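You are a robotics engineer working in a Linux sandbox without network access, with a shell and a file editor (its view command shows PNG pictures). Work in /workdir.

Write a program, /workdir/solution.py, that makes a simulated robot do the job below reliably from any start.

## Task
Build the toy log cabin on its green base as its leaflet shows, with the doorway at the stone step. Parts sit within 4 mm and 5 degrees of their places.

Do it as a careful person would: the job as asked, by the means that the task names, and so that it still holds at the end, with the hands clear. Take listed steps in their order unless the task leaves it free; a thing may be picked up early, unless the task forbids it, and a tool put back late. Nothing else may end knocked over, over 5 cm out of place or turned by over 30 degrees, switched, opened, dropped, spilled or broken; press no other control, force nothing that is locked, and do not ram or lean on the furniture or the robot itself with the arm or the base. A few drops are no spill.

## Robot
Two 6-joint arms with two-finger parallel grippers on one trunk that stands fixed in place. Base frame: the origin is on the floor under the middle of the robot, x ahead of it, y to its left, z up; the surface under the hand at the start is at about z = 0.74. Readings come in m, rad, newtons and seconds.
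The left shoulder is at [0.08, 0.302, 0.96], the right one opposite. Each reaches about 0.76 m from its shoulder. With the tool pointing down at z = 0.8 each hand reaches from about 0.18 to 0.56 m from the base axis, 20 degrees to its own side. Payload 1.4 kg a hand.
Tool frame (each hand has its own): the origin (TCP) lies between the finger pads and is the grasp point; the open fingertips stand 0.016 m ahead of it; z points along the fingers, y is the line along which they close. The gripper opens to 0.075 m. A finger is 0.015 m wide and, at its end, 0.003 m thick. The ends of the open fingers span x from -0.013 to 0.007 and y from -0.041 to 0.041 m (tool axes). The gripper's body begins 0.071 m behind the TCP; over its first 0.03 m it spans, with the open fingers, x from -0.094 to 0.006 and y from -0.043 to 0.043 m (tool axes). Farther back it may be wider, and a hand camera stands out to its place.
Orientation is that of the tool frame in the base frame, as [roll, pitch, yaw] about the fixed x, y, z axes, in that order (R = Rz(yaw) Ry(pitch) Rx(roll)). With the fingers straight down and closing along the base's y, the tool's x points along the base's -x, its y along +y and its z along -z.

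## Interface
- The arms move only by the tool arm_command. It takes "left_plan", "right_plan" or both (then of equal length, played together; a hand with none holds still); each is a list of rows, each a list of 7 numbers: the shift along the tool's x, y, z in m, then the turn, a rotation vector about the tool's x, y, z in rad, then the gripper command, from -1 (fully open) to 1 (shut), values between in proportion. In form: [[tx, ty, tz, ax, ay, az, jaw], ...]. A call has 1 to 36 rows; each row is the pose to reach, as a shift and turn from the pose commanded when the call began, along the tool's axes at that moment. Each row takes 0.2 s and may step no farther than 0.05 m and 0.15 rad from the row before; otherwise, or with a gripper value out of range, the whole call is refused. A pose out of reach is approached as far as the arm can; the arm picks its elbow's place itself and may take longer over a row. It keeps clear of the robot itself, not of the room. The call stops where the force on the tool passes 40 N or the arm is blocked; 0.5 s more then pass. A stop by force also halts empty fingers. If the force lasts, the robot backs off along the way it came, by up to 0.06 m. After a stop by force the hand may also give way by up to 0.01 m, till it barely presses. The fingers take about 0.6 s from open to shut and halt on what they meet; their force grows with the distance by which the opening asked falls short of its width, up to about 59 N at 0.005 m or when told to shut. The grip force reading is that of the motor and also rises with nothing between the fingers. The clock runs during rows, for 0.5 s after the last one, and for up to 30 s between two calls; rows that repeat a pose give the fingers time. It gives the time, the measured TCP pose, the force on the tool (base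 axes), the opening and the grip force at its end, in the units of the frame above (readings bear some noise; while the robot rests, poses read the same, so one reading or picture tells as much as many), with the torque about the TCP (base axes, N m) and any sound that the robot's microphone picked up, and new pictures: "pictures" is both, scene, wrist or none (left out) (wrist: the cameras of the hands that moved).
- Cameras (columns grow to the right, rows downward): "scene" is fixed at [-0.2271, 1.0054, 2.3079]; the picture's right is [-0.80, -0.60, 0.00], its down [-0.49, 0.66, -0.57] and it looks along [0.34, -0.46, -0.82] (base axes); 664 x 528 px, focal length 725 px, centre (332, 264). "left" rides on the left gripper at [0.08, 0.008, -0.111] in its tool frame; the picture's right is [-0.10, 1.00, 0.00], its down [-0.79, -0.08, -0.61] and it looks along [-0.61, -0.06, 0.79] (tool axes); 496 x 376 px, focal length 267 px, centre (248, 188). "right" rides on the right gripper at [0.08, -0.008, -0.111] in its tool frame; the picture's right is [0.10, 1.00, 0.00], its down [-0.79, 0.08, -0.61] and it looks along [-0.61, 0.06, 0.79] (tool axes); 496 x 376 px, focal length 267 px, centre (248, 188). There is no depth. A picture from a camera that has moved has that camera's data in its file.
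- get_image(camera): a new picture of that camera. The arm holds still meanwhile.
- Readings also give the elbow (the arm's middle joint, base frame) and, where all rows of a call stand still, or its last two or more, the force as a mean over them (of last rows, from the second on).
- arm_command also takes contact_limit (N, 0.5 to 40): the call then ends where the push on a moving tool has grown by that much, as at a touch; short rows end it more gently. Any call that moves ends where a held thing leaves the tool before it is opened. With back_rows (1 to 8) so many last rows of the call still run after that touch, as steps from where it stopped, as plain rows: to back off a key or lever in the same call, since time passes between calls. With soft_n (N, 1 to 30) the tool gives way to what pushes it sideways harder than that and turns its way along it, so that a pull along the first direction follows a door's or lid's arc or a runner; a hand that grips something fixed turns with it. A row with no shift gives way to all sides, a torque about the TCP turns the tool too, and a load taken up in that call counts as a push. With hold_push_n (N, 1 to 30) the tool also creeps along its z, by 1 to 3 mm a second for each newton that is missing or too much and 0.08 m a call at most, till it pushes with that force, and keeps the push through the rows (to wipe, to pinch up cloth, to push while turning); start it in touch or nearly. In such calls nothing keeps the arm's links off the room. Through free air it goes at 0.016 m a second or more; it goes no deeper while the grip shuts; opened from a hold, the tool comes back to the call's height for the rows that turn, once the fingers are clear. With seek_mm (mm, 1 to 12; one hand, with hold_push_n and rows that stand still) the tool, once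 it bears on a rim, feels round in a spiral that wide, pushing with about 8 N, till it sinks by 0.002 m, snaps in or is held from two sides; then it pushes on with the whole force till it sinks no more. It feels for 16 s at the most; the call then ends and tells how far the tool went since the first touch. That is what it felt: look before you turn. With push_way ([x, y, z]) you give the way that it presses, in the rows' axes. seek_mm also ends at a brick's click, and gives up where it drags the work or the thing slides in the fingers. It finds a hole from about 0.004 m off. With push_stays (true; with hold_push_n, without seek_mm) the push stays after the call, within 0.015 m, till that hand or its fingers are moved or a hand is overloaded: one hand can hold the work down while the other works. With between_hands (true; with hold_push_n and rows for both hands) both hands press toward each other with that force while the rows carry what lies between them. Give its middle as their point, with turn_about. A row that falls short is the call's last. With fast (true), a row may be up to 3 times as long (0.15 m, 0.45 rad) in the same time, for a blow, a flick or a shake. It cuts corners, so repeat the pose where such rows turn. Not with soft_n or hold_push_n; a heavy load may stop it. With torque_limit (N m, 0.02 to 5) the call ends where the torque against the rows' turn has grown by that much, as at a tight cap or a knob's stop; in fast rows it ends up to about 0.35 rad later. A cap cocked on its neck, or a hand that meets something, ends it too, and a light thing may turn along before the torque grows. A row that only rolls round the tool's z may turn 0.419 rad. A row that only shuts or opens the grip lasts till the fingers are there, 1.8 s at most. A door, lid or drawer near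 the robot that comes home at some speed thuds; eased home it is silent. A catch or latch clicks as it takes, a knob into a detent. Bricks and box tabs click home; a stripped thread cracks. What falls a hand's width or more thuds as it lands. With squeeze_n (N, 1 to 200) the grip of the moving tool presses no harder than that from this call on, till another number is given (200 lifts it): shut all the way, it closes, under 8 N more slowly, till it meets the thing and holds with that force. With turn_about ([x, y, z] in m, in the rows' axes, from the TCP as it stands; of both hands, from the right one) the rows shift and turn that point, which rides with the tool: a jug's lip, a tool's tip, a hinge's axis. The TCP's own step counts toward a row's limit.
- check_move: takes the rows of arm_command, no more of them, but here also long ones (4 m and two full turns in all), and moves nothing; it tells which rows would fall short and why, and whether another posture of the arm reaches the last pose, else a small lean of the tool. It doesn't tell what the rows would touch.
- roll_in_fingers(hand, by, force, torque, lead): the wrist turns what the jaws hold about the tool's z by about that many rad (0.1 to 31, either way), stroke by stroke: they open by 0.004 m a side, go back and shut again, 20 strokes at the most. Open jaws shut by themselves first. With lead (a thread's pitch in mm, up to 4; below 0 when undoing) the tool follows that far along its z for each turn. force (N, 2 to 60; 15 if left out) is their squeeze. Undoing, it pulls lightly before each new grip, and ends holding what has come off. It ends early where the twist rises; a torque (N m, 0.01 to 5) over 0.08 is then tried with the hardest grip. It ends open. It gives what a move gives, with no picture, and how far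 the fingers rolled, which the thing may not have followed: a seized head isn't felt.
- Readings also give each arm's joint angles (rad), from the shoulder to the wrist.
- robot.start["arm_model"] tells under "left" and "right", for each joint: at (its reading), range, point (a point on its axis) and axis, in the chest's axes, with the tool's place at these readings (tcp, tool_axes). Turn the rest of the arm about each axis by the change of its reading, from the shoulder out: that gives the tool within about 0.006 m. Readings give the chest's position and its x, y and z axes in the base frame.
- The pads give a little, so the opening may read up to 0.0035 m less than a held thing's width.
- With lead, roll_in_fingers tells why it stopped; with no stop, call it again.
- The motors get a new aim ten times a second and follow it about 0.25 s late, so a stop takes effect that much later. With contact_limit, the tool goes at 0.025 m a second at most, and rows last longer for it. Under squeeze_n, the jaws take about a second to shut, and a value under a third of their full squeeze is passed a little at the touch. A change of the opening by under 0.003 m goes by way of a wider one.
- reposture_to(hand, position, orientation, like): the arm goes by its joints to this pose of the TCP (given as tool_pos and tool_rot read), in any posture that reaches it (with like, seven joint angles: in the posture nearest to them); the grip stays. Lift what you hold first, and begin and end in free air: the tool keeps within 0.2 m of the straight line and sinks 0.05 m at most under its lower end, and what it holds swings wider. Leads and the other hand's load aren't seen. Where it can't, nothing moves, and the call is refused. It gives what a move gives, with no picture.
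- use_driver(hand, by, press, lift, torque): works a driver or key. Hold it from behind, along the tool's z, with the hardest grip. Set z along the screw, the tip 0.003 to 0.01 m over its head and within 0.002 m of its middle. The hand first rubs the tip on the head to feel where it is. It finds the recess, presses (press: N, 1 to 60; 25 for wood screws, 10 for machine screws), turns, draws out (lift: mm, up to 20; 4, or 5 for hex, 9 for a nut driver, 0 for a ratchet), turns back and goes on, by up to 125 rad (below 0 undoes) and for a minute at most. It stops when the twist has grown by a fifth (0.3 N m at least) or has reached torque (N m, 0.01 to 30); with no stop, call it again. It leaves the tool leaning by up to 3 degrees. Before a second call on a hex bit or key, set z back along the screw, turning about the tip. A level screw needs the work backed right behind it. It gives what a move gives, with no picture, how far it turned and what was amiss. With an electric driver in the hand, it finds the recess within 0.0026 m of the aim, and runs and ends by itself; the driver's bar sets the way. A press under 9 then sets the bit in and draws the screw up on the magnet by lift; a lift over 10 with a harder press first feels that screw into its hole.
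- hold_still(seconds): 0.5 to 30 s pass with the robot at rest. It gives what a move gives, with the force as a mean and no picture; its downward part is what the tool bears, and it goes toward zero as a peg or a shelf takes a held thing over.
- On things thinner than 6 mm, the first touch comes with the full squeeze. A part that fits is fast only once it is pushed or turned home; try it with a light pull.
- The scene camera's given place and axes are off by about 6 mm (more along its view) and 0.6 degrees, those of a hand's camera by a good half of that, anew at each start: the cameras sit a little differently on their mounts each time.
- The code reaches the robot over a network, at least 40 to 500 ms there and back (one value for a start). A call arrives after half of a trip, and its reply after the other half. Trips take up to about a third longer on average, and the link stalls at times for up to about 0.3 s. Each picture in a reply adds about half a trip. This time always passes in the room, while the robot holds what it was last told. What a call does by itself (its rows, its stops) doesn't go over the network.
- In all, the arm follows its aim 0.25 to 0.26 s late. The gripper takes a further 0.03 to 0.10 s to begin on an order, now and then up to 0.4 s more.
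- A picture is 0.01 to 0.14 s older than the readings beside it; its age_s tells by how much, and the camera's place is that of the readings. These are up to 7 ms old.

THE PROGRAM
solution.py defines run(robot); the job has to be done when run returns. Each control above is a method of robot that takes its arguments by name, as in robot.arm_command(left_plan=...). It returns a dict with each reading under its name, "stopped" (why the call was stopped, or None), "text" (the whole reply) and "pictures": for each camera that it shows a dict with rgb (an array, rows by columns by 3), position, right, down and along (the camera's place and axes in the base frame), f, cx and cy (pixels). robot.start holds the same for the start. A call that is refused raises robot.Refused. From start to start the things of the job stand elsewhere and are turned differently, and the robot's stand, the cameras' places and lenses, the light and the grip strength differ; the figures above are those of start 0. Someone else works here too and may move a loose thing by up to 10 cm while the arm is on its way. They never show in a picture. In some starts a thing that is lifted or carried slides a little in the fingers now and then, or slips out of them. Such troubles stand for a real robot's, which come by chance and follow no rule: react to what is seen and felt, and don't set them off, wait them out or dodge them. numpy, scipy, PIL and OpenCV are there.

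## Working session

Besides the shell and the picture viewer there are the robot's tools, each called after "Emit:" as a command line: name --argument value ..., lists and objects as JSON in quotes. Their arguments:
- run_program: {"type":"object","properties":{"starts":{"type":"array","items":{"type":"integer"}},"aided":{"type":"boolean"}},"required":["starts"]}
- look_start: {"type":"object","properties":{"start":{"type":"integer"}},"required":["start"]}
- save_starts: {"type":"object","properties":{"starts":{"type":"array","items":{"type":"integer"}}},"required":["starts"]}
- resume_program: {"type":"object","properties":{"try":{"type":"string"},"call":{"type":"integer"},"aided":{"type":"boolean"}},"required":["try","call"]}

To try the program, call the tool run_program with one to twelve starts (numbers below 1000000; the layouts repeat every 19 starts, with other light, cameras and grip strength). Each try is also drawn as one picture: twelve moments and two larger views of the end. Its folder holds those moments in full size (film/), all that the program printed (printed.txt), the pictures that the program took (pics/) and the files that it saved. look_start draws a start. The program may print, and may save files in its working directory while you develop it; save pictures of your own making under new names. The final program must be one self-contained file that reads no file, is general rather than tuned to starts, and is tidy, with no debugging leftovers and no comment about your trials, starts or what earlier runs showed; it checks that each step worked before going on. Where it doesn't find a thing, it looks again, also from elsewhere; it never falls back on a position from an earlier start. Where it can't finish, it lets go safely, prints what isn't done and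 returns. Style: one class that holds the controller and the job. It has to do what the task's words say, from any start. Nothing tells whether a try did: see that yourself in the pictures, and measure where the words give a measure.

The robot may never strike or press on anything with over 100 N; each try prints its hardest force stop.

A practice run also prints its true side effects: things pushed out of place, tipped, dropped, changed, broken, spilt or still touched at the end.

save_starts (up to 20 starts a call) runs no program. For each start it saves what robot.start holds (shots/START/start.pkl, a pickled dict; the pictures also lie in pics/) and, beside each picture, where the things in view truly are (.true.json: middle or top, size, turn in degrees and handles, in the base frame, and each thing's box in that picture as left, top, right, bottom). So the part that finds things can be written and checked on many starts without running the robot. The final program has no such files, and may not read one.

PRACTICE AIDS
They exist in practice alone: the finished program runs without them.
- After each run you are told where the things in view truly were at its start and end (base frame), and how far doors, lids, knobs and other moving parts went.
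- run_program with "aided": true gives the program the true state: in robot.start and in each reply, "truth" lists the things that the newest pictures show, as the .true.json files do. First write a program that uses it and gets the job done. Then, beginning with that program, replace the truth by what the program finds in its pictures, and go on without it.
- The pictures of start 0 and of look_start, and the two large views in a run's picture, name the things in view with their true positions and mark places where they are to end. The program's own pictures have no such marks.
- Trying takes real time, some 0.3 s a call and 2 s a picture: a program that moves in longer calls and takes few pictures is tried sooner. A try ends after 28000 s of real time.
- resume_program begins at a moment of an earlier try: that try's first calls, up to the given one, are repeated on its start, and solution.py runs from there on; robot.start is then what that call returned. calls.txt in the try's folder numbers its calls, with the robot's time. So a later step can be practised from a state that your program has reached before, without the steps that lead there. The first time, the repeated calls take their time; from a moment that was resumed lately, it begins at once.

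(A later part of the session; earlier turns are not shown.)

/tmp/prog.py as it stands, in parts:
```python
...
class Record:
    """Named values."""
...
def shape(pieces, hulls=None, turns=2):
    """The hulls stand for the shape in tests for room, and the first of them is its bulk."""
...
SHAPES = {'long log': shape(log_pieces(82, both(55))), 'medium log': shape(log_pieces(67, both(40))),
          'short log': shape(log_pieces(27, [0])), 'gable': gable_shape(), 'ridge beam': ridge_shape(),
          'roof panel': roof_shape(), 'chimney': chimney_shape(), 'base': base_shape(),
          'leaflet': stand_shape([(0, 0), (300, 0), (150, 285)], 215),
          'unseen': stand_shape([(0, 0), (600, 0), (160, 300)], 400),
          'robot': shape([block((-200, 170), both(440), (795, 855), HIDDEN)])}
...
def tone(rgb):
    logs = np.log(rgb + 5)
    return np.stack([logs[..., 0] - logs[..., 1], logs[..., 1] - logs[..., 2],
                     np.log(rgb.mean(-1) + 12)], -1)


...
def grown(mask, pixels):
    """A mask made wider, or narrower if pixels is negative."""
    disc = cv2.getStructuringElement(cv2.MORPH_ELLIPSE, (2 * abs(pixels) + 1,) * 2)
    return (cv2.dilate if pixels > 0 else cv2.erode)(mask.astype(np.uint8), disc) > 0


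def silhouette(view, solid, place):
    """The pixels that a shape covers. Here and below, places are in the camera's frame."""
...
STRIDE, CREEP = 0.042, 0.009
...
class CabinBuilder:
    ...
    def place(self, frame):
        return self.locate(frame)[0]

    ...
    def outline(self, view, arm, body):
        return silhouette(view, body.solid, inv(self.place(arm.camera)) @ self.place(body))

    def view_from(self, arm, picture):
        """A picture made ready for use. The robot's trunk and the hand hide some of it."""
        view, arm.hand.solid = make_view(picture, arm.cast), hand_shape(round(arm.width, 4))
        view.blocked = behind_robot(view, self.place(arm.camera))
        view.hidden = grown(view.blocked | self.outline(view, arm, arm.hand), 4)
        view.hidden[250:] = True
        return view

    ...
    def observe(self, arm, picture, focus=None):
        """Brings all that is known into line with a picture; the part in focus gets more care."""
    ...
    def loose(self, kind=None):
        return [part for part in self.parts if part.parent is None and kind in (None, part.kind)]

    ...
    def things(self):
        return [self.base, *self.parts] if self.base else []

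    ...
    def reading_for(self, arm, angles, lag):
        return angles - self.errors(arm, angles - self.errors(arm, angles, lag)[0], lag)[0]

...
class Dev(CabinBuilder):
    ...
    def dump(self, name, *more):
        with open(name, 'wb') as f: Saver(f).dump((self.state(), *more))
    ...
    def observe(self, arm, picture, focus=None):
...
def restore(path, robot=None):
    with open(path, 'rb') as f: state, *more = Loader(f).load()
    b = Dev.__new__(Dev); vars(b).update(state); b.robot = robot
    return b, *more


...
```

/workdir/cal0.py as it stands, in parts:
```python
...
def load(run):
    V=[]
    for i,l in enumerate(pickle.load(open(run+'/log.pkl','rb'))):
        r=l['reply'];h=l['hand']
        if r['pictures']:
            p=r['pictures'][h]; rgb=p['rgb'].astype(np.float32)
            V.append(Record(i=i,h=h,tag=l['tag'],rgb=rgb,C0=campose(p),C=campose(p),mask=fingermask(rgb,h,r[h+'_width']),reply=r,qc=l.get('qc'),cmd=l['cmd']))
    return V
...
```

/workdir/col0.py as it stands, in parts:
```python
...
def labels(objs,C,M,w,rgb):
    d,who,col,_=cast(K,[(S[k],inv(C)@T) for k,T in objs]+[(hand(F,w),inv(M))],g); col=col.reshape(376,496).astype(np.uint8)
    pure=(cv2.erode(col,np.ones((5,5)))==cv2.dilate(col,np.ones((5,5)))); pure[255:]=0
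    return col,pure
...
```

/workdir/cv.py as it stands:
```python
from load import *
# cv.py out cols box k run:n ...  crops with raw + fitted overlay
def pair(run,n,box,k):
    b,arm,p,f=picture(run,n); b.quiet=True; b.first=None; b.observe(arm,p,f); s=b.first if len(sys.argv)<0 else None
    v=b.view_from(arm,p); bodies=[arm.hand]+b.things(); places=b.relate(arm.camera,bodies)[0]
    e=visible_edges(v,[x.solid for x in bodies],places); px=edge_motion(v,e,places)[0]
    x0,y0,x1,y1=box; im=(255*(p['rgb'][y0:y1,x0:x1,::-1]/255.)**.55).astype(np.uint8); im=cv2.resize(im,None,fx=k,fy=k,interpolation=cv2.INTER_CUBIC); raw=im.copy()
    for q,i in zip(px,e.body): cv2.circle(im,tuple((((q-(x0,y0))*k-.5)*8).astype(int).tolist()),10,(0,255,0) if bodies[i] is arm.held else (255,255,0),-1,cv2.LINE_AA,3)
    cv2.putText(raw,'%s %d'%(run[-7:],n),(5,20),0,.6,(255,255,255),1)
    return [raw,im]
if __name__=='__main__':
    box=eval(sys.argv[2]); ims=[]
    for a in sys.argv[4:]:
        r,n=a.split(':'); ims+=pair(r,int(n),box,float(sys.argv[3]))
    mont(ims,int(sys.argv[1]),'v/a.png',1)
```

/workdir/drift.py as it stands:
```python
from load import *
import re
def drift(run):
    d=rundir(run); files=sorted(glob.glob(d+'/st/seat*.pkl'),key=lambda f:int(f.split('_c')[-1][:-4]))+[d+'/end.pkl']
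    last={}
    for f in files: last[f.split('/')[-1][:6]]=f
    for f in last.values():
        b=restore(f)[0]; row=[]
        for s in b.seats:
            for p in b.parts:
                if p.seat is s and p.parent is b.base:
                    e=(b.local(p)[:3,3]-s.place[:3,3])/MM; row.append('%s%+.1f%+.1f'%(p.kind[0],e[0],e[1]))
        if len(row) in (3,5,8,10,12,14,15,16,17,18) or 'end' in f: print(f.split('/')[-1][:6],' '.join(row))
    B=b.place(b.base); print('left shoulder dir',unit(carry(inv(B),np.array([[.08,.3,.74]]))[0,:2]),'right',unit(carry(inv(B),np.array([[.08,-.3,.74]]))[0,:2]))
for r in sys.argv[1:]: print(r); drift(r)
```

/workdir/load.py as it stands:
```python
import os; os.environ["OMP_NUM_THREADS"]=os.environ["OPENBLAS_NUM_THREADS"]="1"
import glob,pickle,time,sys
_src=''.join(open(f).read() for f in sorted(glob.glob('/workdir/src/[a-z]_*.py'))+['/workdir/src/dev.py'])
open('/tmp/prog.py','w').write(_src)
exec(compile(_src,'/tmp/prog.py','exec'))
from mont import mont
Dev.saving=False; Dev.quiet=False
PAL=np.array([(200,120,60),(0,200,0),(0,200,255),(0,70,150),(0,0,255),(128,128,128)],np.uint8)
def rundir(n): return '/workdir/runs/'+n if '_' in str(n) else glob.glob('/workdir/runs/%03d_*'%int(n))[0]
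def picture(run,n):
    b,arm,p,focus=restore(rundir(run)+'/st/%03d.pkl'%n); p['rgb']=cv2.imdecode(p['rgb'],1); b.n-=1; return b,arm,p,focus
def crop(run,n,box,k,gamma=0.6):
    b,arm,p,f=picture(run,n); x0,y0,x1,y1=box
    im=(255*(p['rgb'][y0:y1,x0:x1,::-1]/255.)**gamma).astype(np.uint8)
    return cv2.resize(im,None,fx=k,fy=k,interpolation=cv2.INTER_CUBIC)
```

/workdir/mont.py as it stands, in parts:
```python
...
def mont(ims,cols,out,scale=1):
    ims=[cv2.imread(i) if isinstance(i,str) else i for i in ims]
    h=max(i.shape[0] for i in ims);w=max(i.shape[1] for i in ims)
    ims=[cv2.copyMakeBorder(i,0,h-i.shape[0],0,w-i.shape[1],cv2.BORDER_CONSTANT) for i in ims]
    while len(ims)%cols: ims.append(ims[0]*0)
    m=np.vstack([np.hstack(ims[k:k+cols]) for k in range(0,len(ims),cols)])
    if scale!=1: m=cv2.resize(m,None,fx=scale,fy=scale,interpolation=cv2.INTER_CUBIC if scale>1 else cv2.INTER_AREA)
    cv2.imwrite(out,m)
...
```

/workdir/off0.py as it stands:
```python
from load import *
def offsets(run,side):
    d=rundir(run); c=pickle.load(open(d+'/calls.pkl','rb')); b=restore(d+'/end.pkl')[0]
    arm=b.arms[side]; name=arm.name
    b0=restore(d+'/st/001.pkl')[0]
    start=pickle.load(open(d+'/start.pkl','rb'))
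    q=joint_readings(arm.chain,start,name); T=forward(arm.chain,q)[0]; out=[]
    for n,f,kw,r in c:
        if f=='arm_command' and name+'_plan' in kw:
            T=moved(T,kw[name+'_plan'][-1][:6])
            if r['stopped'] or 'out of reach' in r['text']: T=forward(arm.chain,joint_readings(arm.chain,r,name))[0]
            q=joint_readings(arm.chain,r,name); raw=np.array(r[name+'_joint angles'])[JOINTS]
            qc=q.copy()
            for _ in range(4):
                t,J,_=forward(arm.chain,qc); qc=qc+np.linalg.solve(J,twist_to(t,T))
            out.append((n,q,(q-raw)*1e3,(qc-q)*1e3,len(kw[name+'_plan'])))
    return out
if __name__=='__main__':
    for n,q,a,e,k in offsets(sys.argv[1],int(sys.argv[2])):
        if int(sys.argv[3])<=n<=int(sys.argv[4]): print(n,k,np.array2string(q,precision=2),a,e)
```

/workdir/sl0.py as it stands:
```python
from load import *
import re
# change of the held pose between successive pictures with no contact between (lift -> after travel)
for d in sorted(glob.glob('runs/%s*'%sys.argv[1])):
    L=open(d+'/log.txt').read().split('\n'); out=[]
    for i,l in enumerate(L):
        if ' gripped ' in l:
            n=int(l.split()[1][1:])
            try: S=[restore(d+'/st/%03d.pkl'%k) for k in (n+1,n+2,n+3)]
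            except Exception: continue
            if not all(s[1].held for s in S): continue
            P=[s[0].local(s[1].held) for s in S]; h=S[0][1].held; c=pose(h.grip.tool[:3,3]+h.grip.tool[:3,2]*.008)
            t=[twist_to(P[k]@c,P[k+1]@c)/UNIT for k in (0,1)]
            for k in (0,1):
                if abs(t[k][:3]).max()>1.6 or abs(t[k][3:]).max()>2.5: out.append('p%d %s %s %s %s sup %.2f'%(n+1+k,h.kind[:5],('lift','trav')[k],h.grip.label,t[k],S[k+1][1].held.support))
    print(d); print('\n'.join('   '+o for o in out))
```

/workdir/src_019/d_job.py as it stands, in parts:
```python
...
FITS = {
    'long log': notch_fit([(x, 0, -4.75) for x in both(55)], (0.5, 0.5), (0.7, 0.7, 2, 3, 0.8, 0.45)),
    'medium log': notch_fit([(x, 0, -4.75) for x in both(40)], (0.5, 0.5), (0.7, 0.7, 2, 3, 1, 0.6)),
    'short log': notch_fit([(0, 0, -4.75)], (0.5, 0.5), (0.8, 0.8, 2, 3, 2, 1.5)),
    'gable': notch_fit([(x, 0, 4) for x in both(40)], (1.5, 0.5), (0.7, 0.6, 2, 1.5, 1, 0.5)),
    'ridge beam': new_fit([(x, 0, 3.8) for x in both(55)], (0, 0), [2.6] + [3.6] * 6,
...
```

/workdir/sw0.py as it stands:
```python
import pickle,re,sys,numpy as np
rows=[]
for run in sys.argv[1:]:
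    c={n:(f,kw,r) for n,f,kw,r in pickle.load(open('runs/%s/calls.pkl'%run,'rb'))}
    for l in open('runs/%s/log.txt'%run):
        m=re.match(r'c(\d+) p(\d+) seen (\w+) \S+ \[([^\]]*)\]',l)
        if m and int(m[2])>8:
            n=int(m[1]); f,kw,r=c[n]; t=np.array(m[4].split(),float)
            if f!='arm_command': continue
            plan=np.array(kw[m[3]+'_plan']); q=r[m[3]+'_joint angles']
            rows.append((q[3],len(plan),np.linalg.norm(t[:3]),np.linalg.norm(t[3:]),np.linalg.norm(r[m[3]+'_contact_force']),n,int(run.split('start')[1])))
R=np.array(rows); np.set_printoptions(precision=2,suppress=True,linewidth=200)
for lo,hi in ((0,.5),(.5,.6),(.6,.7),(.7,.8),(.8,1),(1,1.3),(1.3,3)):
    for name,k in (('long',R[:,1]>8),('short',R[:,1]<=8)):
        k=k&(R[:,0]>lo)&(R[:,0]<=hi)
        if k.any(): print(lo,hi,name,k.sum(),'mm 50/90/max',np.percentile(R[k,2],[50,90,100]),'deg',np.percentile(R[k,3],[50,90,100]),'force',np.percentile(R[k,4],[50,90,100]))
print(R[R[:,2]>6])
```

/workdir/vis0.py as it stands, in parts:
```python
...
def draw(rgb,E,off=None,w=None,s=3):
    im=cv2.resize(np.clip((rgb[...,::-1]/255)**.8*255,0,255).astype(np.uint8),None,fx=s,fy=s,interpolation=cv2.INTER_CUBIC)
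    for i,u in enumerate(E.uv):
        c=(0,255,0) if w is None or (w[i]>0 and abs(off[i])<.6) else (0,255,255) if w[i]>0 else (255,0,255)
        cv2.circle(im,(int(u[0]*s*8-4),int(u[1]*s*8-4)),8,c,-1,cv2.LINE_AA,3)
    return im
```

```bash
cd /workdir; cat vw.py; python3 vw.py 019_start57 2 0.6 0,0,992,560 10 11 16 22; sed -n '/^def recognise(/,/^def recognise_base/p' src/b_vision.py; sed -n '/^def part_balls/,$p' src/c_arms.py | head -50
```

```text
from load import *
# vw.py RUN cols scale box pics... : recorded pictures with the fit drawn (after observing)
run=sys.argv[1]; cols=int(sys.argv[2]); k=float(sys.argv[3]); x0,y0,x1,y1=map(int,sys.argv[4].split(','))
ims=[]
for a in sys.argv[5:]:
    n=int(a.rstrip('r')); b,arm,p,f=picture(run,n); b.quiet=True
    g=(255*(p['rgb']/255.)**0.7)
    if a.endswith('r'): im=cv2.resize(g[...,::-1].astype(np.uint8),None,fx=3,fy=3,interpolation=cv2.INTER_CUBIC)
    else:
        if f is not None: f.expected=0
        b.observe(arm,p,f); im=draw(g,b.first,3)
    im=im[y0*3:y1*3,x0*3:x1*3].copy(); cv2.putText(im,str(n),(10,40),0,1.3,(255,255,255),3); ims.append(im)
mont(ims,cols,'v/a.png',k)
def recognise(view, camera, blob, unknown, kinds):
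    """The kind of loose part that covers a blob best: its share of the blob, its name and its pose."""
    outside = np.where(view.labels == GREY, -0.1, 1) * ~grown(blob, 1)
    worth = (np.where(blob, 1, -outside) * ~unknown).astype(np.float32)
    pixels = np.argwhere(blob)[:, ::-1] + 0.5
    guesses = []
    for kind in kinds:
        solid = SHAPES[kind]
        middle = solid.bulk.mean(0)[2]
        centre = ground(view, camera, pixels, TABLE_Z - solid.low[2] + middle).mean(0) - middle * UP
        places = inv(camera) @ pose(centre) @ turned('z', np.arange(0, 180, 10))
        place = places[overlap(view, worth, solid.bulk, places).argmax()]
        score, place = climb(view, worth, solid.bulk, place, np.diag(spread(6, 6, 0, 0, 0, 5))[[0, 1, 5]])
        hue = (view.labels[blob] == solid.colour).mean()
        fits = carry(camera @ place, solid.bulk)[:, 0].min() > TABLE_FRONT
        guesses.append((fits * score / len(pixels) - 0.1 * (1 - hue), kind, camera @ place))
    return max(guesses, key=lambda guess: guess[0])


def recognise_base(view, camera, unknown):
def part_balls(solid):
    """Points spread over the box round a part, as balls of no size."""
    x, y, z = zip(solid.low, solid.high)
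    return np.array([(*point, 0) for point in product(np.linspace(*x, 9), np.linspace(*y, 3), z)])


def room_between(clouds, obstacles):
    """For several clouds of balls, the gap between each ball and the nearest (shape, pose)."""
    gaps = np.full(clouds.shape[:2], 0.05)
    low, high = (clouds[..., :3] - clouds[..., 3:]).min(1), (clouds[..., :3] + clouds[..., 3:]).max(1)
    for solid, place in obstacles:
        corners = carry(place, solid.corners)
        near = ((corners.max(0) + 0.03 > low) & (corners.min(0) - 0.03 < high)).all(1)
        local = carry(inv(place), clouds[near, :, :3])
        for hull in solid.hulls:
            gaps[near] = np.minimum(gaps[near], -depth_in(hull, local) - clouds[near, :, 3])
    return gaps
```

View /workdir/v/a.png

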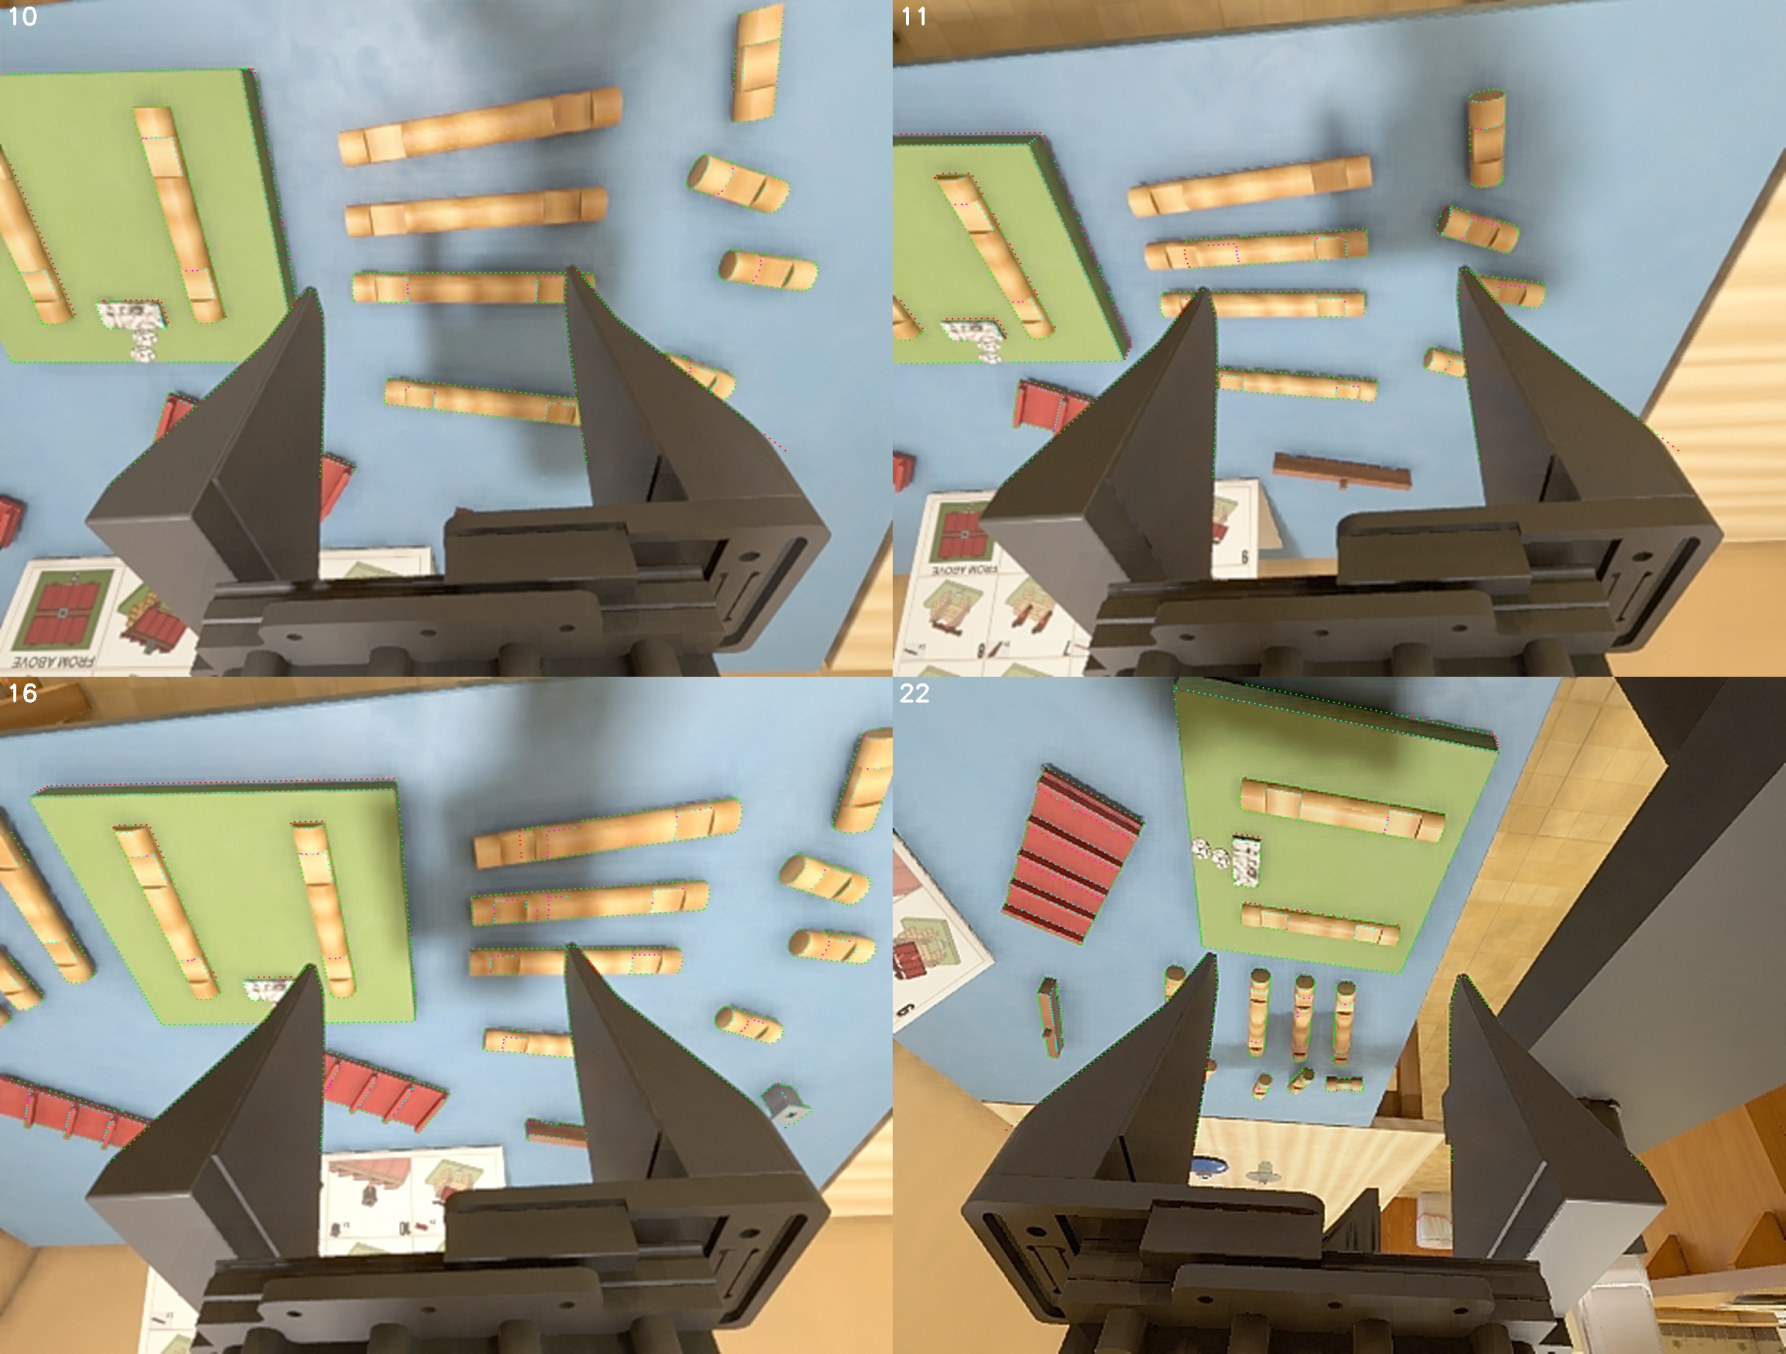

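```bash
cd /workdir; sed -n '1,75p' src/b_vision.py; cat > lb.py <<'EOF'
from load import *
# lb.py RUN pics... : pictures beside their colour labels
ims=[]
for n in sys.argv[2:]:
    b,arm,p,f=picture(sys.argv[1],int(n)); v=b.view_from(arm,p)
    P=np.vstack([PAL,np.full((4,3),255,np.uint8)]); ims+=[p['rgb'][:260,:,::-1].astype(np.uint8),P[v.labels][:260]]
mont(ims,2,'v/a.png',1.6)
EOF
python3 lb.py 019_start57 10 11
```

```text
# Vision. A tone is (log red/green, log green/blue, log brightness), with the lit table's
# brightness as zero.

TONES = np.array([(-0.17, -0.05, -0.3), (-0.08, 0.72, -0.3), (0.4, 0.72, -0.2), (0.5, 0.5, -0.8),
                  (1.0, 0.25, -0.7), (0.13, 0.18, -0.8), (0.12, 0.18, 0.1), (0.16, 0.24, -1.1)])
SHADING = np.array([0.06, 0.14, -0.4])
TONE_METRIC = inv(np.outer(SHADING, SHADING) + np.diag([0.06, 0.12, 0.25]) ** 2)


def tone(rgb):
    logs = np.log(rgb + 5)
    return np.stack([logs[..., 0] - logs[..., 1], logs[..., 1] - logs[..., 2],
                     np.log(rgb.mean(-1) + 12)], -1)


def colour_cast(picture):
    """What has to be taken off a camera's tones, judged from the table."""
    tones = tone(cv2.blur(picture['rgb'].astype(np.float32), (5, 5))).reshape(-1, 3)
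    table = tones[(tones[:, 0] < -0.08) & (tones[:, 1] < 0.1)]
    if len(table) < 5000:
        return np.array([0, 0, 4.9])
    lit = table[table[:, 2] >= np.median(table[:, 2])]
    return np.median(lit, 0) - (-0.19, -0.1, 0)


def make_view(picture, cast):
    rgb = picture['rgb'].astype(np.float32)
    a, b, light = np.moveaxis(tone(cv2.GaussianBlur(rgb, (0, 0), 0.7)) - cast, -1, 0)
    labels = np.full(a.shape, GREY, np.uint8)
    labels[a < -0.03 - 0.07 * light] = TABLE
    warm = a > 0.22 - 0.12 * light
    labels[warm] = np.where(b - a + 0.25 * light > 0.08, WOOD, BROWN)[warm]
    labels[(b - 2 * a > 0.5) & (b > 0.3)] = GREEN
    labels[(a > 0.5) & (b < 1.1 * a - 0.4)] = RED
    return Record(rgb=rgb, labels=labels, light=light, focal=picture['f'],
                  centre=np.array([picture['cx'], picture['cy']]), size=np.array(a.shape[::-1]))


def project(view, points):
    return points[..., :2] / np.maximum(points[..., 2:], 0.005) * view.focal + view.centre


def rays(view, pixels):
    return np.c_[(pixels - view.centre) / view.focal, np.ones(len(pixels))]


def ground(view, camera, pixels, height):
    """Where the rays through these pixels meet a level plane."""
    ways = rays(view, pixels) @ camera[:3, :3].T
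    return camera[:3, 3] + ways * ((height - camera[2, 3]) / np.minimum(ways[:, 2:], -0.02))


def sample(image, pixels):
    pixels = (pixels - 0.5).astype(np.float32)
    return cv2.remap(image, pixels[..., 0], pixels[..., 1], cv2.INTER_LINEAR,
                     borderMode=cv2.BORDER_REPLICATE)


def grown(mask, pixels):
    """A mask made wider, or narrower if pixels is negative."""
    disc = cv2.getStructuringElement(cv2.MORPH_ELLIPSE, (2 * abs(pixels) + 1,) * 2)
    return (cv2.dilate if pixels > 0 else cv2.erode)(mask.astype(np.uint8), disc) > 0


def silhouette(view, solid, place):
    """The pixels that a shape covers. Here and below, places are in the camera's frame."""
    mask = np.zeros(view.labels.shape, np.uint8)
    for part in solid.pieces:
        corners = carry(place, part.corners)
        if corners[:, 2].max() > 0.02:
            hull = cv2.convexHull(((project(view, corners) - 0.5) * 8).astype(np.int32))
            cv2.fillConvexPoly(mask, hull, 1, shift=3)
    return mask > 0
```

View /workdir/v/a.png

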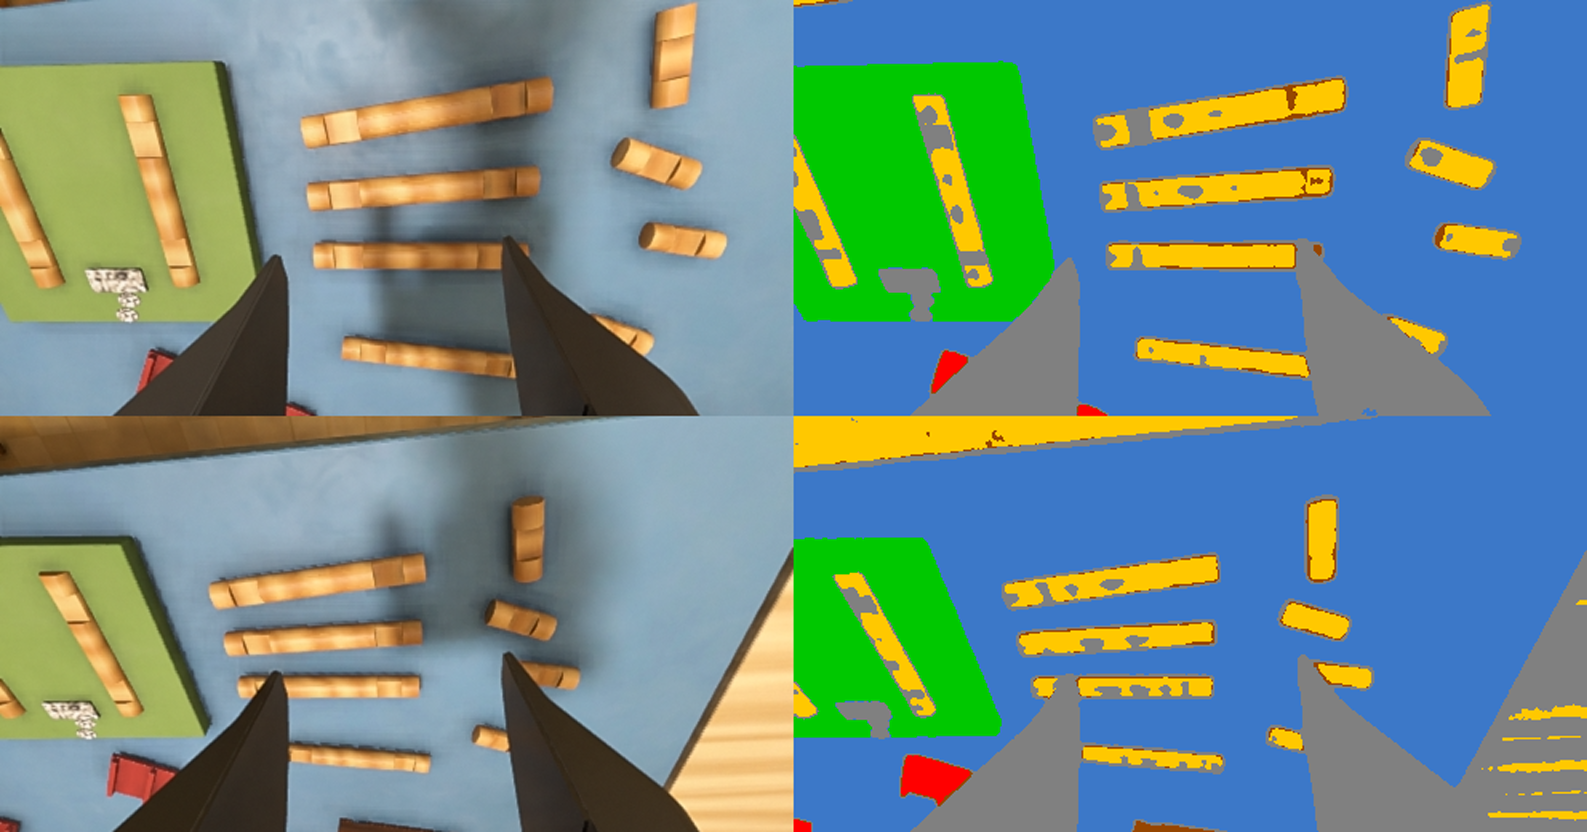

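```bash
cd /workdir; cat > col3.py <<'EOF'
from load import *
rng=np.random.default_rng(0); out=[]
for d in sorted(glob.glob('runs/01[789]_*')):
    run=d[5:]; N=len(glob.glob(d+'/st/[0-9]*.pkl'))
    for n in list(range(14,min(N,190),7)):
        try: b,arm,p,f=picture(run,n); b2=restore(d+'/st/%03d.pkl'%(n+1))[0]
        except Exception as e: continue
        b.quiet=True
        if f is not None: f.expected=0
        b.discover=lambda *a:None
        b.observe(arm,p,f); v=b.view_from(arm,p); T=tone(cv2.GaussianBlur(v.rgb,(0,0),.7))-arm.cast
        O={q:b.outline(v,arm,q) for q in b.parts}; cnt=np.sum(list(O.values()),0); base=b.outline(v,arm,b.base)
        M=[(q.kind,grown(O[q]&(cnt==1),-2)&~v.hidden) for q in b.parts if q.support>.8 and (q.parent is not None or not (base&O[q]).any())]
        if b.base.support>.5:
            pl=inv(b.place(arm.camera))@b.place(b.base)
            M.append(('stone',grown(silhouette(v,shape(SHAPES['base'].pieces[1:2]),pl)&(cnt==0),-2)&~v.hidden))
            M.append(('green',grown(base&(cnt==0)&~silhouette(v,shape(SHAPES['base'].pieces[1:]),pl),-4)&~v.hidden))
        for k,m in M:
            t=np.c_[T[m],v.labels[m],v.rgb[m].max(1)]
            if len(t)>30: out.append((run,arm.name,k,t[rng.integers(len(t),size=120)].astype(np.float32)))
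pickle.dump(out,open('col3.pkl','wb'))
EOF
time python3 col3.py; cat > col4.py <<'EOF'
import pickle,numpy as np,collections
D=pickle.load(open('col3.pkl','rb')); G=collections.defaultdict(list)
for run,cam,k,t in D: G[('log' if 'log' in k else 'brown' if k[:3] in('gab','rid') else k),run,cam].append(t)
for K in ('log','brown','roof panel','chimney','stone','green'):
    rows=[(np.bincount(np.vstack(v)[:,3].astype(int),minlength=6)/len(np.vstack(v)),k[1:]) for k,v in G.items() if k[0]==K and len(v)>3]
    A=np.array([r[0] for r in rows]); print(K,'mean',A.mean(0).round(3),'max',A.max(0).round(2))
    if K=='log': print(sorted([(round(r[0][5],2),*r[1]) for r in rows])[-8:])
EOF
python3 col4.py
```

```text
Still running in the background as job /tmp/bash_jobs.1000/660c65d4b660 (pid 13118).
```

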